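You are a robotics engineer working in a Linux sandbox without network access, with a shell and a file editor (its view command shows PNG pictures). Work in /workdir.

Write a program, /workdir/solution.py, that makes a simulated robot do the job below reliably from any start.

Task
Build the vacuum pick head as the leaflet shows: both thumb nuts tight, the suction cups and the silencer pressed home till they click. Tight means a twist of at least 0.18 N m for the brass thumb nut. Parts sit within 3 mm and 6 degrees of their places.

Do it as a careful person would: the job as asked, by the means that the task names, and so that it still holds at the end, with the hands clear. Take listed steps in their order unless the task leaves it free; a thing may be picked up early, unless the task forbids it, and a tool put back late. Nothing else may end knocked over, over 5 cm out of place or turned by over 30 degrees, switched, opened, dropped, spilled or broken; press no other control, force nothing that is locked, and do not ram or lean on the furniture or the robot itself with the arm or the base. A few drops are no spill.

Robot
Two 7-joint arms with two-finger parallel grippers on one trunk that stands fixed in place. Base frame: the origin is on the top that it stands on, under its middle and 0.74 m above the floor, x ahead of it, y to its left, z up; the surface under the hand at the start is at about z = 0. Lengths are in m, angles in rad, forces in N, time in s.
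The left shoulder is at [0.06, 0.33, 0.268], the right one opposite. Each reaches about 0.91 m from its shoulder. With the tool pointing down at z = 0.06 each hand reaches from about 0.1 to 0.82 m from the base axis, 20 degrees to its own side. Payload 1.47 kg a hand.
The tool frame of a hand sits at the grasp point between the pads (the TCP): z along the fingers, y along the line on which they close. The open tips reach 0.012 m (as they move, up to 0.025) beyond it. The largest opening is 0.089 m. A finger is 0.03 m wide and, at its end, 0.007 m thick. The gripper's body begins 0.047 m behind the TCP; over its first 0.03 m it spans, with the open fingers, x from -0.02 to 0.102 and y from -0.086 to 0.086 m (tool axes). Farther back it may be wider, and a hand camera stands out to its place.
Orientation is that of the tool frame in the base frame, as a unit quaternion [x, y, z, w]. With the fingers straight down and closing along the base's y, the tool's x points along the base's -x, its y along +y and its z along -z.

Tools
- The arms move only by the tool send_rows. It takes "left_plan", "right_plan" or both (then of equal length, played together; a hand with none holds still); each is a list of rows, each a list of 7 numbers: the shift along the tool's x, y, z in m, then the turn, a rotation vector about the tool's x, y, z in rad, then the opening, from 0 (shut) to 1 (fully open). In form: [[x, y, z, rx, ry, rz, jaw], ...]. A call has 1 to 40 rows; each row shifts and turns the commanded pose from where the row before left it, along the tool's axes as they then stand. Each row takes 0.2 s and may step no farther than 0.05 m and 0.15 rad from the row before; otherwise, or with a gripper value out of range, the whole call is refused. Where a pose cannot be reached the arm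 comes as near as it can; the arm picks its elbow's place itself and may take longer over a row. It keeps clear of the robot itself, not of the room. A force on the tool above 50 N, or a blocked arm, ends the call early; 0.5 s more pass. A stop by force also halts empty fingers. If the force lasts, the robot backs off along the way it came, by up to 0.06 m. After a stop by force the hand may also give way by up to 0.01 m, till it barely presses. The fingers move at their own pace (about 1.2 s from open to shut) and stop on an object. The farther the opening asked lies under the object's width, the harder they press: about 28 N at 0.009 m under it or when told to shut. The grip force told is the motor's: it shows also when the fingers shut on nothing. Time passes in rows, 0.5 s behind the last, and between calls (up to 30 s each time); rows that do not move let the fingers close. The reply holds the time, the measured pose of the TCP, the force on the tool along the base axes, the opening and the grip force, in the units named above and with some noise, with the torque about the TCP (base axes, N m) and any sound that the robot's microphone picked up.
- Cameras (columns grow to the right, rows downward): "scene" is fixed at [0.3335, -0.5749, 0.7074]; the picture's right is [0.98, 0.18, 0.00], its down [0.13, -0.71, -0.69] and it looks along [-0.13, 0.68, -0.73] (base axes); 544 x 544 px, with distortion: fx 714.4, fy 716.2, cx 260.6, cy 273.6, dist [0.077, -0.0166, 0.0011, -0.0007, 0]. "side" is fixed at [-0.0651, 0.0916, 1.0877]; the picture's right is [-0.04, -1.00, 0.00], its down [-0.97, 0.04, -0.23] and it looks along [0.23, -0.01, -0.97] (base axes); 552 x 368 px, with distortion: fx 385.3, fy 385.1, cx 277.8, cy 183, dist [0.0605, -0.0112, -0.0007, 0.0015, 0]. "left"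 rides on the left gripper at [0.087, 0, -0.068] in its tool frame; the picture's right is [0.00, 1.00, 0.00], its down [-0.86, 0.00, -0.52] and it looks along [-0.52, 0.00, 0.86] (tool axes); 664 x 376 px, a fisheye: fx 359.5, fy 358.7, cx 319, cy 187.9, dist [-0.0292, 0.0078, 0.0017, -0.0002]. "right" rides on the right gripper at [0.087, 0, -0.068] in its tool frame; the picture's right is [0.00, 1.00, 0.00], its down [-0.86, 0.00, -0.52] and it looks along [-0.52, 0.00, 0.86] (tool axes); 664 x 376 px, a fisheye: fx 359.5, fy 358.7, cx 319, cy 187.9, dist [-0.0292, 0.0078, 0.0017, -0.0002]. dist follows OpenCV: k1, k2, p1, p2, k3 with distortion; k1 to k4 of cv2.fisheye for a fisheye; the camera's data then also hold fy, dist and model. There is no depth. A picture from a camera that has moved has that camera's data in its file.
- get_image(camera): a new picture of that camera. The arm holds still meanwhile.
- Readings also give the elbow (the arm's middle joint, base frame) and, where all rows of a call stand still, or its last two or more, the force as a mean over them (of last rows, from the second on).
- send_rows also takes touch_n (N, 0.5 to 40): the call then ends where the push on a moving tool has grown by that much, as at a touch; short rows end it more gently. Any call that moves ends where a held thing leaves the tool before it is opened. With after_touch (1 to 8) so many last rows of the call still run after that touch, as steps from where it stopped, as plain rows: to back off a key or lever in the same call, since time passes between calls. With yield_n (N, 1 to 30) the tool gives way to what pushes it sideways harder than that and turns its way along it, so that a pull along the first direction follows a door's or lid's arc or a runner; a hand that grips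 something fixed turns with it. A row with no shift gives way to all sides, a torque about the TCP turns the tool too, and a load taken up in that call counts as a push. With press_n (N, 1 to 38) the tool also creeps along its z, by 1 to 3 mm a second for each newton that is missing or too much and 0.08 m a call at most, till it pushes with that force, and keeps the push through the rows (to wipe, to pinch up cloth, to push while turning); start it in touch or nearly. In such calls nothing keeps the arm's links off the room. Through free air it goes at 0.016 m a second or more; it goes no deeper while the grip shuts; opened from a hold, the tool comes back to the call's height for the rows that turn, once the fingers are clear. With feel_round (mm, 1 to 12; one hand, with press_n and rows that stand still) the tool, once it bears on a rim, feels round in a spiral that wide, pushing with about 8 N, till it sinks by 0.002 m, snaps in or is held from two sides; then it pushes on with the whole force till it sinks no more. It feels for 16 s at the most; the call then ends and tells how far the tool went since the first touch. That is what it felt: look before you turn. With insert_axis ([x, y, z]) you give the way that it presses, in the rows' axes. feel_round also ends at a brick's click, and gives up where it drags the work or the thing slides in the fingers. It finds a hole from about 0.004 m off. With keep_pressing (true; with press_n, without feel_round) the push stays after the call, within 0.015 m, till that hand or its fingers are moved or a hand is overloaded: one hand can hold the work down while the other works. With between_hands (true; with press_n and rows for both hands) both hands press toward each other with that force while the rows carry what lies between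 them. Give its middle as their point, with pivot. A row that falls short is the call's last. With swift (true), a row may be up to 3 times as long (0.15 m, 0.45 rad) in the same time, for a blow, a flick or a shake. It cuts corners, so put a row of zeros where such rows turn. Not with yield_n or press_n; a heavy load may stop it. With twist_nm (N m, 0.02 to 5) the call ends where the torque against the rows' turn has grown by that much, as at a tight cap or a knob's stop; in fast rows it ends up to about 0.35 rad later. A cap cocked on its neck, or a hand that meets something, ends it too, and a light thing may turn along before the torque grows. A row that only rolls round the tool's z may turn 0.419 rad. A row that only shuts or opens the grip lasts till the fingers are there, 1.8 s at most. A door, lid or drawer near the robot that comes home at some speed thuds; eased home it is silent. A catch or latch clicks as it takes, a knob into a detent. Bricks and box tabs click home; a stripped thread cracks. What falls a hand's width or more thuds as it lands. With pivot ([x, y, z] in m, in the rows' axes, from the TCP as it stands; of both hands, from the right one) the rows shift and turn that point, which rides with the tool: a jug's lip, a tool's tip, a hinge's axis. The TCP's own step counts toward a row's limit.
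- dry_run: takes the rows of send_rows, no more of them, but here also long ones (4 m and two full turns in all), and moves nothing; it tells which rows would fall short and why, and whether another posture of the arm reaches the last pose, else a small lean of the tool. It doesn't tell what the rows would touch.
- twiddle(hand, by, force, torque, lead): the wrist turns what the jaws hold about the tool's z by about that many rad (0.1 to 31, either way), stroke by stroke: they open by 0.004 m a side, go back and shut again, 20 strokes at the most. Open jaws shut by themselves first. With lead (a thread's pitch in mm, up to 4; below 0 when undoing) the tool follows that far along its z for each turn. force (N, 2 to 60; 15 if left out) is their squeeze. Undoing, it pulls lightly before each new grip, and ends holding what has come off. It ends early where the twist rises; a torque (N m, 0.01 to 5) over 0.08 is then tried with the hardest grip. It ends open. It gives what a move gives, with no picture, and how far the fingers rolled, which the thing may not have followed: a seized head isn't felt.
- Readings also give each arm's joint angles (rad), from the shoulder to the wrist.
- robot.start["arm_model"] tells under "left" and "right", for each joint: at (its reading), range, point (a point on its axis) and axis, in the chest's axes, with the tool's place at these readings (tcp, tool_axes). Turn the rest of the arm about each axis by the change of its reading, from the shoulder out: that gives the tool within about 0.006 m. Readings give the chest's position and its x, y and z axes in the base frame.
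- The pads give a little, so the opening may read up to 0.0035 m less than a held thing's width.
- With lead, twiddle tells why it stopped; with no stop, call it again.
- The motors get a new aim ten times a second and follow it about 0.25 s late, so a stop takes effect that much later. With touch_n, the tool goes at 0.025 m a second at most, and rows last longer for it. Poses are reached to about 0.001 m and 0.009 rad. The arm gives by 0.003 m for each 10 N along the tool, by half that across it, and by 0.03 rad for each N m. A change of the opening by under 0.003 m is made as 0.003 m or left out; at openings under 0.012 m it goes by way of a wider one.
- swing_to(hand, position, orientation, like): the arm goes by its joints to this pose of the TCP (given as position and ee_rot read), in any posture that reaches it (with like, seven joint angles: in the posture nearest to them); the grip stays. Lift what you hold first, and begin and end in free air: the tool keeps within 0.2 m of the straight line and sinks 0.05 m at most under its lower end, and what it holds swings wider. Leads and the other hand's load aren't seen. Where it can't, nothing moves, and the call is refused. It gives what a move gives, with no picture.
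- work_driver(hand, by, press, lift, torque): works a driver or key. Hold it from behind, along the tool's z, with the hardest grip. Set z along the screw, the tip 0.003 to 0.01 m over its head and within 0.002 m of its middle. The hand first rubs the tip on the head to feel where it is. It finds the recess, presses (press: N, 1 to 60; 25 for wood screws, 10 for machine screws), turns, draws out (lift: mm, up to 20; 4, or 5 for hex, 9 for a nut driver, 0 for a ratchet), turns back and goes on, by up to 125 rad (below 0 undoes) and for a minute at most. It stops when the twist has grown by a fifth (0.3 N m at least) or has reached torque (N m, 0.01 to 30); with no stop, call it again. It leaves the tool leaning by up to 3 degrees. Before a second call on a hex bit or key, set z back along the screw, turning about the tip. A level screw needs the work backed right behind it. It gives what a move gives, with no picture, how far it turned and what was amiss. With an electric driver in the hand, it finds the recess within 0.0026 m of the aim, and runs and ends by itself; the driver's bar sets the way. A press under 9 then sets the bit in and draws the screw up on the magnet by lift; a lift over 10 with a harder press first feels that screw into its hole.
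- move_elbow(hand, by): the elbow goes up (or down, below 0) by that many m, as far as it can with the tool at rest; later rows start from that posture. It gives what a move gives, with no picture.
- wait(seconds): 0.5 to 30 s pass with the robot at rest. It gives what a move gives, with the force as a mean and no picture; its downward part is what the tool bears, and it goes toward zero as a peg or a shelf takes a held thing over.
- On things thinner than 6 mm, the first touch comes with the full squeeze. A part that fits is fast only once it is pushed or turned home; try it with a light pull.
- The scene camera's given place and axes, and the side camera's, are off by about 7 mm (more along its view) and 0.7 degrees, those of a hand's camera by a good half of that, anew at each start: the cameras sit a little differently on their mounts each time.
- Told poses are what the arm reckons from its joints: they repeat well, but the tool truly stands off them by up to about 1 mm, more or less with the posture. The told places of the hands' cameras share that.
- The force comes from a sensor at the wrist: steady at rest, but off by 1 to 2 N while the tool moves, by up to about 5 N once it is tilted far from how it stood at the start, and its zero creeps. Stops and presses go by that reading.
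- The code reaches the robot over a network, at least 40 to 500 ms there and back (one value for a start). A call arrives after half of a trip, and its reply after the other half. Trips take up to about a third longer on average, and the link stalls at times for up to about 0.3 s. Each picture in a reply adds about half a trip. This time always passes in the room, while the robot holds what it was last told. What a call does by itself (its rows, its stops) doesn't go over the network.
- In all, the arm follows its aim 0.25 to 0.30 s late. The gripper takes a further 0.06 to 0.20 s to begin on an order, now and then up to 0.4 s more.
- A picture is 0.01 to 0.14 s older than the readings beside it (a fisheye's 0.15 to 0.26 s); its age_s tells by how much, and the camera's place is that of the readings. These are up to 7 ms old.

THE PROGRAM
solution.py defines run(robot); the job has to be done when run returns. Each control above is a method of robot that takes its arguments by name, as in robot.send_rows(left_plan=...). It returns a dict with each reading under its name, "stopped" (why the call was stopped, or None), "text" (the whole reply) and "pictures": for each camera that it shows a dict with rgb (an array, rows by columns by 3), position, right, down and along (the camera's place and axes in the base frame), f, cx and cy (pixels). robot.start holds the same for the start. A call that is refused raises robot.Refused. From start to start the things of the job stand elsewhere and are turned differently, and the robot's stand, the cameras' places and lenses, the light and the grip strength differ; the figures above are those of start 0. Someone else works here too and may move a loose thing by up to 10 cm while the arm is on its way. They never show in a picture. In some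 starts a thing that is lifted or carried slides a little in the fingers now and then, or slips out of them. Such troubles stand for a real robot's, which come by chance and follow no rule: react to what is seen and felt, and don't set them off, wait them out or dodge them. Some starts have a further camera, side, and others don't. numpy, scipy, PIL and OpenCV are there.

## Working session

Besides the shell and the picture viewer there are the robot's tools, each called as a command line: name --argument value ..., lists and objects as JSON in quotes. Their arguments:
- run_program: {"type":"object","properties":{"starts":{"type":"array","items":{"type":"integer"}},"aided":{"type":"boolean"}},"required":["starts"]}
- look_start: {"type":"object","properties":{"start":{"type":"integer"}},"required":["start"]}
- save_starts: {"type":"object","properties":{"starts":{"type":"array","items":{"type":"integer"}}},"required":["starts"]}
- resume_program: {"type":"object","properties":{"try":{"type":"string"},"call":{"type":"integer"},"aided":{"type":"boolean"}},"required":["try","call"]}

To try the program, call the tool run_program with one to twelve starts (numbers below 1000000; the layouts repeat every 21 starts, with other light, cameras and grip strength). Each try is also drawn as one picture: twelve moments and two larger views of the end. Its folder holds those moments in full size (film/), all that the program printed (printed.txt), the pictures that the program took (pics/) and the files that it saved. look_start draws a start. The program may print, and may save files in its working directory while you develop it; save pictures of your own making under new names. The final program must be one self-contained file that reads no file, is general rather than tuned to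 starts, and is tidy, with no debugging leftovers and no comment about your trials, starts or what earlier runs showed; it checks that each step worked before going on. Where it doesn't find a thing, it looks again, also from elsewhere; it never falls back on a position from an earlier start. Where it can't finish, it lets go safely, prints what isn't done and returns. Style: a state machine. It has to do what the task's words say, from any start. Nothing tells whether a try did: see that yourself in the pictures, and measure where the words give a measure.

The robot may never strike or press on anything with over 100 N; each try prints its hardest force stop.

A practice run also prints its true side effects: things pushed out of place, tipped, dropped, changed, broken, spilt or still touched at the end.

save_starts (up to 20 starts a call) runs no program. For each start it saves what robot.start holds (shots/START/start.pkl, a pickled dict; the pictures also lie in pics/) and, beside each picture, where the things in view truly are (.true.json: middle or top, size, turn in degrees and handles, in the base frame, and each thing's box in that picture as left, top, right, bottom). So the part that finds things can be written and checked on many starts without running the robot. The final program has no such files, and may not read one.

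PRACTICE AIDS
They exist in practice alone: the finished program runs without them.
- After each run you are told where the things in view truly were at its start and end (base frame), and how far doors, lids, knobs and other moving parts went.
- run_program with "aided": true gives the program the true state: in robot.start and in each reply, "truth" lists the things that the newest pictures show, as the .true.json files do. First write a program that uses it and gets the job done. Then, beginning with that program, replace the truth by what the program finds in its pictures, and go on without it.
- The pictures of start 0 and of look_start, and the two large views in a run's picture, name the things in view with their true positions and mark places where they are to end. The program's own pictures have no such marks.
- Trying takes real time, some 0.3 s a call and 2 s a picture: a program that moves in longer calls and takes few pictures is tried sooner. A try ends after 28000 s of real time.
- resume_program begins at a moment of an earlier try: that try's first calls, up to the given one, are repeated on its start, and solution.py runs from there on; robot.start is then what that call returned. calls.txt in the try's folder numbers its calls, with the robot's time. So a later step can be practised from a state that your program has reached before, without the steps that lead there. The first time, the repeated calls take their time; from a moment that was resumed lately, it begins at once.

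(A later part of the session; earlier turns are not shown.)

```bash
cd /workdir; ls -la dev tmp runs; cat build.sh; wc -l dev/*.py
```

```text
dev:
total 152
drwxr-xr-x 2 agent agent  4096 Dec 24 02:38 .
drwxr-xr-x 8 agent agent  4096 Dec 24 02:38 ..
-rw-r--r-- 1 agent agent  9077 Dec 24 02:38 a_head.py
-rw-r--r-- 1 agent agent 12136 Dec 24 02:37 b_things.py
-rw-r--r-- 1 agent agent 29588 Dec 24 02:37 c_sight.py
-rw-r--r-- 1 agent agent 26391 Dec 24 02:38 d_plan.py
-rw-r--r-- 1 agent agent  1680 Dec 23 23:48 e1.py
-rw-r--r-- 1 agent agent   470 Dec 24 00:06 e2.py
-rw-r--r-- 1 agent agent  2442 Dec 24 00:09 e3.py
-rw-r--r-- 1 agent agent  2103 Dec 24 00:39 e4.py
-rw-r--r-- 1 agent agent  8178 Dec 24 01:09 e5.py
-rw-r--r-- 1 agent agent  4454 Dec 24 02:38 e_arms.py
-rw-r--r-- 1 agent agent 15414 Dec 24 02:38 f_job.py
-rw-r--r-- 1 agent agent  1649 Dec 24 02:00 x_survey.py
-rw-r--r-- 1 agent agent  4020 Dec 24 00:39 xlib.py
-rw-r--r-- 1 agent agent  3559 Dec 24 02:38 z_log.py

runs:
total 140
drwxr-xr-x 35 agent agent 4096 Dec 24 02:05 .
drwxr-xr-x  8 agent agent 4096 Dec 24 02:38 ..
drwxr-xr-x  3 agent agent 4096 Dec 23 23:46 003_start16
drwxr-xr-x  4 agent agent 4096 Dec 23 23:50 004_start8
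drwxr-xr-x  4 agent agent 4096 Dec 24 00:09 005_start0
drwxr-xr-x  4 agent agent 4096 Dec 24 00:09 005_start5
drwxr-xr-x  4 agent agent 4096 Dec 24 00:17 006_start10
drwxr-xr-x  4 agent agent 4096 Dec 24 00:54 007_start10
drwxr-xr-x  4 agent agent 4096 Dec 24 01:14 008_start10
drwxr-xr-x  4 agent agent 4096 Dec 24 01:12 008_start14
drwxr-xr-x  4 agent agent 4096 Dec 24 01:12 008_start31
drwxr-xr-x  4 agent agent 4096 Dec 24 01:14 008_start52
drwxr-xr-x  4 agent agent 4096 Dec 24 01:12 008_start73
drwxr-xr-x  4 agent agent 4096 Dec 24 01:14 008_start94
drwxr-xr-x  4 agent agent 4096 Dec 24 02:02 009_start21
drwxr-xr-x  4 agent agent 4096 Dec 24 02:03 009_start22
drwxr-xr-x  4 agent agent 4096 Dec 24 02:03 009_start23
drwxr-xr-x  4 agent agent 4096 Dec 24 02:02 009_start24
drwxr-xr-x  4 agent agent 4096 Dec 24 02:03 009_start25
drwxr-xr-x  4 agent agent 4096 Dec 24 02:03 009_start26
drwxr-xr-x  4 agent agent 4096 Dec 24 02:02 009_start27
drwxr-xr-x  4 agent agent 4096 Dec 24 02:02 009_start28
drwxr-xr-x  4 agent agent 4096 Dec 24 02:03 009_start29
drwxr-xr-x  4 agent agent 4096 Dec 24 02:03 009_start30
drwxr-xr-x  4 agent agent 4096 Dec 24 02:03 009_start32
drwxr-xr-x  4 agent agent 4096 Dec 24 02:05 010_start31
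drwxr-xr-x  4 agent agent 4096 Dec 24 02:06 010_start33
drwxr-xr-x  4 agent agent 4096 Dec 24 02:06 010_start34
drwxr-xr-x  4 agent agent 4096 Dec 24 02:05 010_start35
drwxr-xr-x  4 agent agent 4096 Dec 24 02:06 010_start36
drwxr-xr-x  4 agent agent 4096 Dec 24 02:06 010_start37
drwxr-xr-x  4 agent agent 4096 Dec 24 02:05 010_start38
drwxr-xr-x  4 agent agent 4096 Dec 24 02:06 010_start39
drwxr-xr-x  4 agent agent 4096 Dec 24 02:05 010_start40
drwxr-xr-x  4 agent agent 4096 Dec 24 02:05 010_start41

tmp:
total 1464
drwxr-xr-x 7 agent agent   4096 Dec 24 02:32 .
drwxr-xr-x 8 agent agent   4096 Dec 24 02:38 ..
-rw-r--r-- 1 agent agent   1544 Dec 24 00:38 D0.pkl
-rw-r--r-- 1 agent agent   1544 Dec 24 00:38 D1.pkl
-rw-r--r-- 1 agent agent   1823 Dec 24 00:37 ba.py
-rw-r--r-- 1 agent agent    415 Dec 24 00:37 ba0.pkl
-rw-r--r-- 1 agent agent   4075 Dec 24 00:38 ba2.py
-rw-r--r-- 1 agent agent    686 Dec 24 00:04 caps.py
-rw-r--r-- 1 agent agent    905 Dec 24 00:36 col.py
-rw-r--r-- 1 agent agent   1008 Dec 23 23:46 l2.py
-rw-r--r-- 1 agent agent   1881 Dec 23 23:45 lay.py
-rw-r--r-- 1 agent agent   2954 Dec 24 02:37 lib.py
-rw-r--r-- 1 agent agent  17523 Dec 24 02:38 m.png
-rw-r--r-- 1 agent agent  70656 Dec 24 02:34 m1.png
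-rw-r--r-- 1 agent agent 945352 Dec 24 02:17 m2.png
-rw-r--r-- 1 agent agent 152285 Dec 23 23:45 map.png
-rw-r--r-- 1 agent agent    722 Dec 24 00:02 mont.py
-rw-r--r-- 1 agent agent   7063 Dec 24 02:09 mounts.pkl
-rw-r--r-- 1 agent agent   1254 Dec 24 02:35 o0
-rw-r--r-- 1 agent agent    944 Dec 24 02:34 o1
-rw-r--r-- 1 agent agent  19786 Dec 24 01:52 old_exp.py
-rw-r--r-- 1 agent agent   7588 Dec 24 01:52 old_head.py
-rw-r--r-- 1 agent agent   1872 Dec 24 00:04 ov.py
-rw-r--r-- 1 agent agent  19171 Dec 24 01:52 s.py
-rw-r--r-- 1 agent agent    874 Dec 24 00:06 t1.py
-rw-r--r-- 1 agent agent    560 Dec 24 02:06 t10.py
-rw-r--r-- 1 agent agent   1008 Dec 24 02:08 t11.py
-rw-r--r-- 1 agent agent    917 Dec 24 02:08 t12.py
-rw-r--r-- 1 agent agent   2400 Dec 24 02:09 t13.py
-rw-r--r-- 1 agent agent    559 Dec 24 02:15 t14.py
-rw-r--r-- 1 agent agent    741 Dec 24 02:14 t15.py
-rw-r--r-- 1 agent agent    980 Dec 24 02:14 t16.py
-rw-r--r-- 1 agent agent    487 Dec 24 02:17 t17.py
-rw-r--r-- 1 agent agent    584 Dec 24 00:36 t2.py
-rw-r--r-- 1 agent agent    418 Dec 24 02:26 t20.py
-rw-r--r-- 1 agent agent   3425 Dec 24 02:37 t21.py
-rw-r--r-- 1 agent agent    666 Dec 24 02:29 t22.py
-rw-r--r-- 1 agent agent   1468 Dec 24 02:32 t23.py
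-rw-r--r-- 1 agent agent   1552 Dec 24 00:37 t3.py
-rw-r--r-- 1 agent agent   1984 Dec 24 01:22 t4.py
-rw-r--r-- 1 agent agent   1157 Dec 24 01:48 t5.py
-rw-r--r-- 1 agent agent    340 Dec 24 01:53 t6.py
-rw-r--r-- 1 agent agent    476 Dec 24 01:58 t7.py
-rw-r--r-- 1 agent agent    865 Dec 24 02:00 t8.py
-rw-r--r-- 1 agent agent    196 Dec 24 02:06 t9.py
drwxr-xr-x 2 agent agent   4096 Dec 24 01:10 ticket0
drwxr-xr-x 2 agent agent   4096 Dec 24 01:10 ticket1
drwxr-xr-x 2 agent agent   4096 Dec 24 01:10 ticket2
drwxr-xr-x 2 agent agent   4096 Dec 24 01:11 ticket3
drwxr-xr-x 2 agent agent   4096 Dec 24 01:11 ticket4
-rw-r--r-- 1 agent agent   2475 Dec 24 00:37 vcore.py
-rw-r--r-- 1 agent agent  35831 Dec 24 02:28 w0.pkl
-rw-r--r-- 1 agent agent  32632 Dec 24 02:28 w1.pkl
#!/bin/sh
# build.sh [final]
cd /workdir
if [ "$1" = final ]; then cat dev/[a-f]_*.py > solution.py; else cat dev/[a-f]_*.py dev/z_log.py > solution.py; fi
python -m pyflakes solution.py 2>/dev/null; python -c "import ast;ast.parse(open('solution.py').read())"; wc -l solution.py
   229 dev/a_head.py
   264 dev/b_things.py
   519 dev/c_sight.py
   474 dev/d_plan.py
    34 dev/e1.py
    12 dev/e2.py
    38 dev/e3.py
    39 dev/e4.py
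   122 dev/e5.py
   101 dev/e_arms.py
   335 dev/f_job.py
    35 dev/x_survey.py
    69 dev/xlib.py
    54 dev/z_log.py
  2325 total
```

```bash
cd /workdir; cat dev/a_head.py dev/b_things.py
```

```text
import copy
import enum
import functools
import heapq
import itertools
from dataclasses import dataclass, field, replace

import cv2
import numpy as np
from scipy import ndimage
from scipy.spatial import ConvexHull, cKDTree
from scipy.spatial.transform import Rotation

HANDS = ("left", "right")
SIDE = {"left": -1.0, "right": 1.0}
OTHER = {"left": "right", "right": "left"}
UP = np.array([0.0, 0.0, 1.0])
rad = np.radians


class Trouble(Exception):
    """A step did not work; the state machine looks again and tries anew."""


# ---------------------------------------------------------------- geometry

def unit(v):
    return v / np.maximum(np.linalg.norm(v, axis=-1, keepdims=True), 1e-12)


def dot(a, b):
    return np.sum(a * b, axis=-1)


def wrap(angle):
    return (angle + np.pi) % (2 * np.pi) - np.pi


def pose(shift=(0, 0, 0), turn=(0, 0, 0)):
    """4 x 4 pose (or a stack of them) from a shift and a rotation vector."""
    shift, turn = np.broadcast_arrays(np.asarray(shift, float), np.asarray(turn, float))
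    out = np.zeros(shift.shape[:-1] + (4, 4))
    turns = Rotation.from_rotvec(turn.reshape(-1, 3).copy()).as_matrix()
    out[..., :3, :3] = turns.reshape(shift.shape[:-1] + (3, 3))
    out[..., :3, 3] = shift
    out[..., 3, 3] = 1
    return out


def about(axis, angle):
    """Pose (or a stack) that turns about the x, y or z axis: 0, 1 or 2."""
    return pose(turn=np.asarray(angle, float)[..., None] * np.eye(3)[axis])


def inverse(frame):
    return np.linalg.inv(frame)


def carry(frame, points):
    """Points given in a frame (or a stack of frames), in its parent frame."""
    points = np.asarray(points, float)
    if points.ndim == 1:
        return frame[..., :3, :3] @ points + frame[..., :3, 3]
    return points @ np.swapaxes(frame[..., :3, :3], -1, -2) + frame[..., None, :3, 3]


def shifted(frame, by):
    out = np.array(frame)
    out[..., :3, 3] += by
    return out


def distance(one, other):
    return np.linalg.norm(one[:3, 3] - other[:3, 3])


def turn_of(frame):
    return Rotation.from_matrix(frame[..., :3, :3]).as_rotvec()


def yaw_of(frame):
    return np.arctan2(frame[..., 1, 0], frame[..., 0, 0])


def lean_of(frame):
    """Angle between a tool's z and straight down."""
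    return np.arccos(np.clip(-frame[..., 2, 2], -1, 1))


def flat(x, y, yaw=0.0, z=0.0):
    return pose((x, y, z), (0, 0, yaw))


POINTING_DOWN = about(0, np.pi)


def tool_at(point, yaw, lean=0.0):
    """Tool pose with its x toward yaw; a positive lean tips its z that way too."""
    return shifted(about(2, yaw) @ POINTING_DOWN @ about(1, lean), point)


# -------------------------------------------------------------------- arms
# The left arm mirrors the right one. Links are given for the folded right arm.

SHOULDER = np.array([0.06, -0.33, 0.268])
JOINT_POINTS = np.array([[0, 0, 0], [0, 0, 0], [0, 0, .293], [.0525, 0, .293],
                         [.13, 0, -.0495], [.13, 0, -.0495], [.206, 0, -.1465]])
JOINT_AXES = np.array([[0, 0, 1], [0, 1, 0], [0, 0, 1], [0, 1, 0],
                       [0, 0, -1], [0, 1, 0], [0, 0, -1]], float)
JOINT_ZERO = np.array([0, 0, 0, np.pi, 0, 0, 0])
FOLDED_TOOL = pose((.206, 0, -.2965)) @ POINTING_DOWN
WRIST_BACK, WRIST_OUT = 0.247, 0.076
UPPER_ARM, FOREARM = np.hypot(.0525, .293), np.hypot(.0775, .3425)
UPPER_BEND, FORE_BEND = np.arctan2(.0525, .293), np.arctan2(.0775, .3425)
LINKS = [(0, (0, 0, -.25), (0, 0, -.1), .048), (1, (0, 0, -.1), (0, 0, 0), .048),
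         (1, (0, 0, 0), (0, .07, 0), .048), (2, (0, .08, 0), (0, .08, .118), .046),
         (2, (0, .08, .118), (0, 0, .118), .046), (2, (0, 0, .118), (0, 0, .2), .044),
         (3, (0, 0, .2), (.0525, 0, .293), .044), (4, (.0525, -.07, .293), (.13, -.07, .213), .042),
         (4, (.13, -.07, .213), (.13, 0, .15), .042), (5, (.13, 0, .15), (.13, .05, -.0495), .042),
         (6, (.13, 0, -.0495), (.206, 0, -.0495), .042), (6, (.206, 0, -.0495), (.206, 0, -.14), .041)]


def beads(start, end, radius, gap=0.03):
    """A capsule as a row of spheres (x, y, z, radius)."""
    count = int(np.ceil(np.linalg.norm(np.subtract(end, start)) / gap)) + 1
    return np.c_[np.linspace(start, end, count), np.full(count, radius)]


LINK_BEADS = [np.vstack([beads(a, b, r) for n, a, b, r in LINKS if n == link]) for link in range(7)]
BEAD_LINK = np.concatenate([np.full(len(b), n) for n, b in enumerate(LINK_BEADS)])


def base_of(hand):
    return SHOULDER[:2] * [1, SIDE[hand]]


def mirrored(hand, tool):
    flip = np.array([1, SIDE[hand], 1, 1])
    return tool * flip * flip[:, None]


def link_frames(joints):
    """Poses of the right arm's links at these joint angles (one set or a stack)."""
    joints = np.asarray(joints, float) - JOINT_ZERO
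    frames = [np.broadcast_to(pose(SHOULDER), joints.shape[:-1] + (4, 4))]
    for n, point in enumerate(JOINT_POINTS):
        frames.append(frames[-1] @ pose(point, joints[..., n, None] * JOINT_AXES[n]) @ pose(-point))
    return frames


def arm_at(hand, joints):
    """The tool's pose, and spheres that cover the arm's links."""
    frames = link_frames(joints)
    spheres = np.concatenate([place_beads(f, b) for f, b in zip(frames, LINK_BEADS)], axis=-2)
    return mirrored(hand, frames[7] @ FOLDED_TOOL), spheres * [1, SIDE[hand], 1, 1]


def place_beads(frame, spheres):
    centres = carry(frame, spheres[:, :3])
    return np.concatenate([centres, np.broadcast_to(spheres[:, 3:], centres.shape[:-1] + (1,))], -1)


def posture(hand, tool):
    """Elbow-up joint angles for tool poses, and how far (rad) they stay from the joints' ends."""
    tool = mirrored(hand, tool)
    along = tool[..., :3, 2]
    head = tool[..., :3, 3] - WRIST_BACK * along - SHOULDER
    forearm = unit(head * [1, 1, 0]) - 0.5 * UP
    outward = np.zeros_like(head)
    for _ in range(14):
        aim = unit(forearm - dot(forearm, along)[..., None] * along)
        outward = unit(0.4 * outward + 0.6 * aim)
        wrist = head - WRIST_OUT * outward
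        heading = unit(wrist * [1, 1, 0])
        reach = np.linalg.norm(wrist, axis=-1)
        at_shoulder = np.arccos(np.clip(
            (UPPER_ARM ** 2 + reach ** 2 - FOREARM ** 2) / (2 * UPPER_ARM * reach), -1, 1))
        at_elbow = np.arccos(np.clip(
            (UPPER_ARM ** 2 + FOREARM ** 2 - reach ** 2) / (2 * UPPER_ARM * FOREARM), -1, 1))
        q2 = np.arccos(wrist[..., 2] / reach) - at_shoulder - UPPER_BEND
        q4 = np.pi - at_elbow + UPPER_BEND + FORE_BEND
        forearm = np.sin(q2 + q4)[..., None] * heading + np.cos(q2 + q4)[..., None] * UP
    across, hinge = np.cross(UP, heading), np.cross(outward, along)
    q1 = np.arctan2(heading[..., 1], heading[..., 0])
    q5 = np.arctan2(dot(np.cross(across, hinge), forearm), dot(across, hinge))
    q6 = np.arccos(np.clip(dot(forearm, along), -1, 1))
    q7 = np.arctan2(dot(np.cross(outward, tool[..., :3, 0]), along), dot(outward, tool[..., :3, 0]))
    room = np.min([2.6 - abs(q1), q2 + 1.9, 3.14 - q4, q4 - 0.75, 2.2 - abs(q5), q6 - 0.2,
                   3.0 - q6, 2.95 - abs(q7), 0.4 - 4 * np.linalg.norm(aim - outward, axis=-1)], axis=0)
    return np.stack([q1, q2, 0 * q1, q4, q5, q6, q7], -1), room


def around_base(hand, radius, heading, height, lean=0.0):
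    """Tool pose at a heading from the arm's base (positive: inward), the camera on its far side."""
    point = SHOULDER * [1, 1, 0] + [radius * np.cos(heading), radius * np.sin(heading), height]
    return mirrored(hand, tool_at(point, heading, lean))


# -------------------------------------------------------------------- hand

WIDEST, HALF_FINGER = 0.0888, 0.015
BODY_BEADS = np.vstack([
    beads((0, -.016, -.095), (0, .016, -.095), .038), beads((0, -.008, -.13), (0, .008, -.13), .04),
    beads((0, -.035, -.07), (0, .035, -.07), .02), beads((.035, 0, -.13), (.08, 0, -.08), .012, .015),
    [[.088, 0, -.07, .023], [-.044, 0, -.11, .023]]])
POST_BEADS = np.vstack([[[0, 0, .01, .047], [0, 0, .04, .045]],
                        beads((-.08, 0, .1), (.045, 0, .1), .024, .015),
                        beads((-.02, 0, .1), (-.15, 0, .7), .022, .025)])


def tip(opening):
    """How far the finger tips stand beyond the TCP."""
    return np.sqrt(0.055 ** 2 - (opening / 2 - 0.009) ** 2) - 0.0309


def finger_beads(opening):
    """Spheres that cover both fingers, in the tool's frame."""
    finger = [(x, .0035, -back, .0035) for x in np.linspace(-.0115, .0115, 5) for back in (.0035, .009, .015)]
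    finger += [(x, .006, -back, .006) for x in (-.009, 0, .009) for back in (.024, .033, .042)]
    finger += [(-.005, .013, -.05, .012), (.005, .013, -.05, .012), (0, .022, -.067, .02)]
    finger = np.array(finger) + [0, opening / 2, tip(opening), 0]
    return np.vstack([finger, finger * [1, -1, 1, 1]])


def base_beads(hand):
    """Spheres that cover the flange and the plugs at an arm's foot."""
    turns = np.linspace(0, 2 * np.pi, 24, endpoint=False)
    flange = np.c_[.053 * np.cos(turns), .053 * np.sin(turns), 0 * turns + .004, 0 * turns + .011]
    return np.vstack([flange, beads((-.05, 0, .03), (-.085, 0, .03), .025, .02)]) + [*base_of(hand), 0, 0]


# ------------------------------------------------------------------ things
# A thing's frame lies in the middle of its underside, with x along its length.

STUDS, MIDDLE, PORT = (-0.1215, 0.0725), -0.0245, 0.1215
BARBS = (-0.05, -0.025, 0.0, 0.025, 0.05)


def block(x, y, half_x, half_y, low, high, corner=0.0):
    """A box with round corners: its pose, and its half sizes with the corners' radius."""
    return pose((x, y, (low + high) / 2)), (half_x, half_y, (high - low) / 2, corner)


def pillar(x, radius, low, high):
    return block(x, 0, radius, radius, low, high, radius)


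def circle(x, radius, z, count=24):
    turns = (np.arange(count) + 0.5) * 2 * np.pi / count
    return np.c_[x + radius * np.sin(turns), radius * np.cos(turns), np.full(count, z)]


def lathe(x, profile):
    """Points on a turned shape, from pairs of height and radius."""
    return np.vstack([circle(x, radius, z) for z, radius in profile])


@dataclass
class Rim:
    """Edges across which a colour's channel falls; where a side shows, they lie lower by sink."""
    colour: str
    points: np.ndarray
    along: np.ndarray
    outward: np.ndarray
    sink: float = 0.0


def border(colour, frame, half_x, half_y, hole=False, sink=0.0):
    """The rim of a rectangle that lies in a frame's xy plane."""
    rows = []
    for axis, length, offset in ((0, half_x, half_y), (1, half_y, half_x)):
        along, outward = np.eye(3)[axis], np.eye(3)[1 - axis]
        steps = np.linspace(-1, 1, int(np.clip(length / 0.004, 5, 26))) * (length - 0.002)
        rows += [(step * along + side * offset * outward, along, side * outward)
                 for side in (1, -1) for step in steps]
    points, along, outward = np.swapaxes(rows, 0, 1) @ frame[:3, :3].T
    return Rim(colour, points + frame[:3, 3], along, -outward if hole else outward, sink)


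def bore(colour, x, radius, z):
    outward = circle(0, 1.0, 0.0, 12)
    return Rim(colour, outward * radius + [x, 0, z], np.cross(UP, outward), -outward)


def patches(colour, *boxes):
    """Rectangles (x, y, half sizes) of one colour with bare table round them, as seen from above."""
    return [(paint, x, y, half_x + grow, half_y + grow)
            for paint, grow in (("table", 0.013), (None, 0.004), (colour, -0.001))
            for x, y, half_x, half_y in boxes]


@dataclass(eq=False)
class Kind:
    name: str
    colour: str
    solids: list
    rims: list = ()     # edges to match in pictures
    knobs: list = ()    # colours and point clouds whose outlines are matched
    face: list = ()     # coloured rectangles to search for; round parts have none
    waist: float = 0.0  # height on which the pads are centred
    levels: list = ()   # heights to which the finger tips may come down, the best first

    def __post_init__(self):
        frame, size = self.solids[0]
        self.half_length, self.width, self.top = size[0], 2 * size[1], frame[2, 3] + size[2]
        self.round = not self.face


def lifted(z, x=0.0):
    return pose((x, 0, z))


MANIFOLD = Kind(
    "manifold", "dark",
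    [block(0, 0, .137, .024, 0, .024)] + [pillar(x, .004, .024, .048) for x in STUDS],
    rims=[border("dark", lifted(.024), .1372, .024, sink=.024), bore("blue", PORT, .004, .024)],
    knobs=[("blue", circle(PORT, .0072, .024))],
    face=patches("dark", (0, 0, .137, .024)) + [("blue", PORT, 0, .005, .005)], waist=.016, levels=[.006])
FILTER = Kind(
    "filter", "pale", [block(0, 0, .061, .011, 0, .013)],
    rims=[border("pale", lifted(.0125), .0607, .0107)],
    face=patches("pale", (0, 0, .061, .011)), waist=.011, levels=[.0065])
GASKET = Kind(
    "gasket", "red", [block(0, 0, .113, .024, 0, .004)],
    rims=[border("pale", lifted(.004), .113, .024), border("pale", lifted(.004), .064, .0125, hole=True),
          bore("pale", -.097, .0045, .004), bore("pale", .097, .0045, .004)],
    face=patches("red", (0, 0, .113, .024)) + [(None, 0, 0, .066, .015)], waist=.003, levels=[-.001])
PLATE = Kind(
    "cup plate", "pale", [block(0, 0, .113, .024, 0, .008)] + [pillar(x, .005, .008, .02) for x in BARBS],
    rims=[border("pale", lifted(.008), .113, .024),
          bore("pale", -.097, .0045, .008), bore("pale", .097, .0045, .008)],
    knobs=[("gold", np.vstack([circle(0, .0063, z, 6)[:, [1, 0, 2]] + [x, 0, 0] for z in (.008, .012)]
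                              + [circle(x, .0025, .02, 12)])) for x in BARBS],
    face=patches("pale", (0, 0, .113, .024)) + [("gold", x, 0, .004, .004) for x in BARBS],
    waist=.006, levels=[.001])
NUT = Kind(
    "thumb nut", "gold", [pillar(0, .014, 0, .016)], rims=[bore("pale", 0, .004, .016)],
    knobs=[("gold", lathe(0, [(0, .0138), (.016, .0138)]))], waist=.012, levels=[.003, .008])
CUP = Kind(
    "suction cup", "blue", [pillar(0, .0075, 0, .025)],
    knobs=[("blue", lathe(0, [(0, .0067), (.0137, .0075), (.025, .0075)]))],
    waist=.019, levels=[.006, .012, .017])
SILENCER = Kind(
    "silencer", "gold", [pillar(0, .0076, .008, .039), pillar(0, .004, 0, .008)],
    knobs=[("gold", lathe(0, [(.0125, .0074), (.038, .0074), (.039, .0064)]))],
    waist=.03, levels=[.017, .026])
BOARD = Kind(
    "peg board", "pale", [block(0, 0, .135, .025, 0, .016), block(0, 0, .11, .002, .016, .021)],
    rims=[border("pale", lifted(.016), .135, .025)], face=patches("pale", (0, 0, .135, .025)))
REST = Kind(
    "plate rest", "pale",
    [block(x, 0, .005, .08, 0, .014) for x in (-.078, .078)] + [block(0, 0, .073, .007, 0, .006)],
    rims=[border("pale", lifted(.014, x), .005, .08) for x in (-.078, .078)]
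    + [border("pale", lifted(.006), .073, .007)],
    face=patches("pale", (-.078, 0, .005, .08), (.078, 0, .005, .08), (0, 0, .073, .007)))
SHEET = pose((0, -.018, .133), (rad(59.5), 0, 0))
EASEL = Kind(
    "leaflet", "pale", [block(0, 0, .21, .0965, 0, .004), (SHEET @ lifted(-.05), (.21, .154, .05, 0))],
    rims=[border("pale", SHEET, .21, .153)],
    face=[("table", 0, -.1, .235, .025), (None, 0, 0, .214, .1), ("pale", 0, -.07, .21, .025)])
WALL = Kind("wall", "pale", [block(0, 0, .01, 1.5, 0, .38)])
FLAT_KINDS = (EASEL, GASKET, MANIFOLD, PLATE, BOARD, FILTER, REST)
PARTS = (MANIFOLD, FILTER, GASKET, PLATE, NUT, CUP, SILENCER)


@dataclass(eq=False)
class Seat:
    """A part's place along the manifold, and the heights of its underside on the way there."""
    name: str
    kind: Kind
    x: float
    entry: float  # where it meets the manifold if it is off centre
    sunk: float   # how deep the hand brings it before it is let go, pressed or turned
    home: float

    @property
    def place(self):
        return lifted(self.home, self.x)


SEATS = ([Seat("filter in its pocket", FILTER, MIDDLE, .024, .0175, .0145),
          Seat("gasket over the studs", GASKET, MIDDLE, .048, .024, .024),
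          Seat("cup plate over the studs", PLATE, MIDDLE, .048, .028, .028)]
         + [Seat(f"thumb nut {n + 1} tight", NUT, x, .048, .0434, .036) for n, x in enumerate(STUDS)]
         + [Seat(f"suction cup {n + 1} clicked home", CUP, MIDDLE + x, .048, .0402, .0402)
            for n, x in enumerate(BARBS)]
         + [Seat("silencer clicked home", SILENCER, PORT, .024, .017, .016)])


@dataclass(eq=False)
class Thing:
    kind: Kind
    frame: np.ndarray
    seen_from: float = 1.0                       # distance of the best look at it
    fresh: bool = False                          # whether the newest picture placed it
    fitted: dict = field(default_factory=dict)   # seats that are taken, with the height of each part

    def members(self):
        """Its own kind and those of the parts on it, each with its place in the thing's frame."""
        return [(self.kind, np.eye(4))] + [(seat.kind, lifted(z, seat.x)) for seat, z in self.fitted.items()]

    def placed(self):
        return [(kind, self.frame @ place) for kind, place in self.members()]

    @property
    def middle(self):
        return carry(self.frame, (0, 0, self.kind.top / 2))

    def beads(self):
        """Spheres along its solids' edges, in its own frame."""
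        out = []
        for kind, place in self.members():
            for frame, (half_x, half_y, half_z, corner) in kind.solids:
                radius = min(half_y, half_z)
                counts = np.ceil((np.array([half_x, half_y, half_z]) - radius) / max(radius, 0.006)) + 1
                spans = [np.linspace(radius - half, half - radius, int(min(count, 12)))
                         for half, count in zip((half_x, half_y, half_z), counts)]
                points = np.array(list(itertools.product(*spans)))
                points = points[np.hypot(*points[:, :2].T) <= (corner or 1)]
                out.append(np.c_[carry(place @ frame, points), np.full(len(points), radius)])
        return np.vstack(out)


def resting(kind, quarters):
    """A part's frame over the point below its middle, tipped by so many quarter turns."""
    height = kind.width if quarters % 2 else kind.top
    return lifted(height / 2) @ about(1, quarters * np.pi / 2) @ lifted(-kind.top / 2)


def attitude(thing):
    """Whether it stands (0), lies (1) or stands on its head (2)."""
    return int(round(np.arccos(np.clip(thing.frame[2, 2], -1, 1)) / (np.pi / 2)))


def aslant(thing):
    """Whether a flat thing leans on something with one of its long edges."""
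    return not thing.kind.round and abs(thing.frame[2, 1]) > 0.14


def stance(thing):
    """The frame below its middle over which the fingers come down."""
    if aslant(thing):
        roll = np.arctan2(thing.frame[2, 1], thing.frame[2, 2])
        return shifted(thing.frame @ about(0, -roll), -thing.kind.width / 2 * abs(np.sin(roll)) * UP)
    return thing.frame @ inverse(resting(thing.kind, attitude(thing)))


class Solids:
    """The bodies of some things, for distances and lines of sight."""
    FACES = unit(np.array([[1, 0, 0], [0, 1, 0], [0, 0, 1], [1, 1, 0], [1, -1, 0]], float))

    def __init__(self, members):
        self.solids = [(inverse(frame @ place), np.array(size))
                       for kind, frame in members for place, size in kind.solids]

    @classmethod
    def of(cls, things):
        return cls([member for thing in things for member in thing.placed()])

    def __add__(self, other):
        both = Solids([])
        both.solids = self.solids + other.solids
        return both

    def distance(self, points, enough=0.08):
        """Distance of points from the nearest body, negative inside, and at most enough."""
        spread = points.reshape(-1, 3)
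        out = np.full(len(spread), enough)
        for into, size in self.solids:
            centre = -into[:3, :3].T @ into[:3, 3]
            span = np.abs(into[:3, :3].T) @ size[:3] + enough
            near = np.flatnonzero(np.abs(spread[:, 1] - centre[1]) < span[1])
            near = near[np.all(np.abs(spread[near] - centre) < span, axis=1)]
            x, y, z = (np.abs(carry(into, spread[near])) - size[:3] + size[3] * np.array([1, 1, 0])).T
            side = np.hypot(np.maximum(x, 0), np.maximum(y, 0)) + np.minimum(np.maximum(x, y), 0) - size[3]
            gap = np.hypot(np.maximum(side, 0), np.maximum(z, 0)) + np.minimum(np.maximum(side, z), 0)
            out[near] = np.minimum(out[near], gap)
        return out.reshape(points.shape[:-1])

    def depth(self, eye, rays):
        """How far rays from an eye run till they meet a body."""
        spread = rays.reshape(-1, 3)
        out = np.full(len(spread), np.inf)
        for into, size in self.solids:
            start = carry(into, eye)
            near = np.flatnonzero((spread @ (start @ into[:3, :3])) ** 2 > start @ start - size[:3] @ size[:3])
            if len(near):
                half = np.r_[size[:3], [(size[0] + size[1] - 2 * size[3]) / np.sqrt(2) + size[3]] * 2]
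                start, slope = self.FACES @ start, spread[near] @ (self.FACES @ into[:3, :3]).T + 1e-9
                one, other = (-half - start) / slope, (half - start) / slope
                enter, leave = np.minimum(one, other).max(-1), np.maximum(one, other).min(-1)
                out[near] = np.minimum(out[near], np.where((enter < leave) & (enter > 0), enter, np.inf))
        return out.reshape(rays.shape[:-1])
```

```bash
cd /workdir; cat dev/e_arms.py dev/z_log.py
```

```text
# ------------------------------------------------------------ driving an arm

class Arm:
    """One arm: the pose and opening it was last told, and its newest readings."""

    def __init__(self, robot, hand):
        self.robot, self.hand, self.clicked = robot, hand, False
        self.note(robot.start)
        self.aim, self.width = self.tool, self.opening
        self.mount, self.tint = MOUNT, None

    def note(self, reply):
        def read(name):
            return np.array(reply[f"{self.hand}_{name}"], float)
        self.tool = pose(read("position"), Rotation.from_quat(read("ee_rot")).as_rotvec())
        self.joints, self.opening = read("joint angles"), float(read("opening"))
        self.wrist = SIDE[self.hand] * self.joints[6]  # grows as the tool turns about its z
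        self.force, self.torque = read("force"), read("wrist_torque")
        self.clicked |= "snap" in str(reply.get("heard"))

    def call(self, control, **arguments):
        """Use a control and take its readings; tells whether it was stopped."""
        try:
            reply = getattr(self.robot, control)(**arguments)
        except self.robot.Refused as refusal:
            raise Trouble(f"{control} was refused: {refusal}") from refusal
        self.note(reply)
        if reply["stopped"] or "press_n" in arguments:
            self.aim = self.tool
        return bool(reply["stopped"])

    def plan(self, rows):
        jaw = min(self.width / WIDEST, 1.0)
        return {f"{self.hand}_plan": [[*map(float, row), jaw] for row in rows]}

    def send(self, rows, **options):
        return self.call("send_rows", **self.plan(rows), **options)

    def rows(self, way, step):
        """Rows that lead in straight lines through some poses."""
        rows = []
        for start, end in zip([self.aim, *way], way):
            change = inverse(start) @ end
            shift, turn = change[:3, 3], turn_of(change)
            count = int(max(1, np.ceil(np.linalg.norm(shift) / step), np.ceil(np.linalg.norm(turn) / 0.14)))
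            rows += [np.r_[carry(pose(turn=-turn * n / count), shift), turn] / count for n in range(count)]
        return rows

    def reaches(self, way):
        reply = self.robot.dry_run(**self.plan(self.rows(way, 0.03)))
        return "every row is in reach" in reply["text"]

    def move(self, *way, step=0.03):
        rows, self.aim = self.rows(way, step), way[-1]
        if self.send(rows) or np.linalg.norm(self.tool[:3, 3] - self.aim[:3, 3]) > 0.008:
            raise Trouble("a move was stopped")

    def feel(self, goal, force, step=0.004):
        """Move toward a pose till the push grows by a force; tells whether it did."""
        rows, self.aim = self.rows([goal], step), goal
        return self.send(rows, touch_n=force)

    def swing(self, joints, tool=None):
        tool = arm_at(self.hand, joints)[0] if tool is None else tool
        if self.call("swing_to", hand=self.hand, position=tool[:3, 3].tolist(), like=joints.tolist(),
                     orientation=Rotation.from_matrix(tool[:3, :3]).as_quat().tolist()):
            raise Trouble("a swing was stopped")
        self.aim = tool

    def travel(self, space, tool, load=NO_LOAD):
        *stops, end = space.route(self.joints, tool, self.opening, load)
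        for joints in stops:
            self.swing(joints)
        self.swing(end, tool)

    def press(self, force, feeling):
        """Push straight down; if feeling, feel round for the way in first."""
        options = {"feel_round": 4} if feeling else {}
        self.send([np.zeros(6)] * (5 if feeling else 12), press_n=force,
                  insert_axis=(-self.aim[2, :3]).tolist(), **options)

    def roll(self, angle, step, lead=0.0, **options):
        """Turn about the fingers' axis, following a thread's lead; tells whether it was stopped."""
        count = int(abs(angle) / step) + 1
        row = np.array([0, 0, lead / (2 * np.pi), 0, 0, 1]) * angle / count
        self.aim = self.aim @ pose(row[:3] * count, row[3:] * count)
        return self.send([row] * count, **options)

    def grips(self, kind):
        return self.width == 0 and abs(self.opening - kind.width) < 0.004

    def grip(self, width):
        if abs(width - self.width) > 0.001:
            self.width = width
            self.send([np.zeros(6)])

    def picture(self):
        self.call("wait", seconds=0.5)
        return self.robot.get_image(camera=self.hand)["pictures"][self.hand]


# ---- development logging (not part of the final program)
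import pickle, time, traceback
def run(robot):
    log=[]; last={}; tr=open('trace.txt','w',buffering=1); cpu=[time.process_time()]
    def say(*a): print(f"{last.get('clock',0):7.1f}",*a,file=tr)
    def f3(v): return '['+' '.join(f'{x:.4f}' for x in v)+']'
    class R:
        Refused=robot.Refused; start=robot.start
        def __getattr__(s,n):
            def f(**k):
                r=getattr(robot,n)(**k)
                if 'left_position' in r: last.update({a:v for a,v in r.items() if a not in('pictures','truth','text')})
                h=k.get('hand') or k.get('camera') or ('left' if 'left_plan' in k else 'right')
                if n=='get_image':
                    p=dict(r['pictures'][h]); p['png']=cv2.imencode('.png',p.pop('rgb'))[1]
                    log.append(dict(cam=h,pic=p,read=dict(last),truth=r.get('truth'),before=snap())); say('  picture',len(log)-1)
                elif n=='dry_run':
                    if 'every row is in reach' not in r['text']: say('  dry_run',r['text'][:300].replace('\n',' '))
                elif n!='wait':
                    o={a:b for a,b in k.items() if a in('touch_n','press_n','feel_round','twist_nm')}
                    ex={a:b for a,b in r.items() if not a.startswith(('left','right','chest','stopped')) and a not in('text','truth','pictures','clock')}
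                    say('  ',n,h[0],len(k.get(h+'_plan',[])),o or '',f3(r[h+'_position']),r[h+'_force'],r[h+'_wrist_torque'],r[h+'_opening'],np.round(r[h+'_joint angles'],1).tolist(),(r['stopped'] or '')[:110],ex or '')
                    if n=='swing_to' and np.abs(np.array(r[h+'_joint angles'])-k['like']).max()>.2: say('  POSTURE OFF',np.round(k['like'],1))
                return r
            return f
    job=Job(R())
    def pack(t): return dict(kind=t.kind.name,frame=t.frame.copy(),seen_from=t.seen_from,fresh=t.fresh,fitted={SEATS.index(s):z for s,z in t.fitted.items()})
    def snap():
        w=job.world; e=job.errand
        if not w: return None
        return dict(things=[pack(t) for t in w.things],missing=[pack(t) for t in w.missing],edges=w.edges,held=pack(e.thing) if job.holding else None,hold=e.hold.copy() if job.holding else None,todo=len(job.todo),mounts={h:a.mount for h,a in job.arms.items()},tints={h:a.tint for h,a in job.arms.items()})
    look=job.look
    def look2():
        look(); log[-1]['after']=snap()
    job.look=look2
    for st in State:
        if st is State.END: continue
        def wrap_state(fn,name):
            def g():
                say(name); t=time.process_time()
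                try: nxt=fn()
                except Trouble as x: say('TROUBLE',name,x); print(f"[{last.get('clock',0):.0f} p{len(log)-1}]",end=' '); raise
                finally: cpu.append(time.process_time()-t)
                e=job.errand
                if name=='CHOOSE' and nxt in(State.APPROACH,State.GRASP): say('  errand',e.hand,e.thing.kind.name,'att',attitude(e.thing),'->',e.seat.name if e.seat else 'aside',f'cost {e.cost:.1f} open {e.opening:.3f} lean {np.degrees(np.arcsin(e.pick[2,0])):.0f}',f3(e.pick[:3,3]),f3(e.target[:3,3]),f'cpu {cpu[-1]:.1f}')
                return nxt
            return g
        setattr(job,st.name.lower(),wrap_state(getattr(job,st.name.lower()),st.name))
    try: job.run()
    except Exception: traceback.print_exc(limit=-4,file=tr); print(traceback.format_exc(limit=-3))
    print(f"clock {last.get('clock')} pictures {len(log)} cpu {sum(cpu[1:]):.0f}")
    pickle.dump(log,open('log.pkl','wb'))
```

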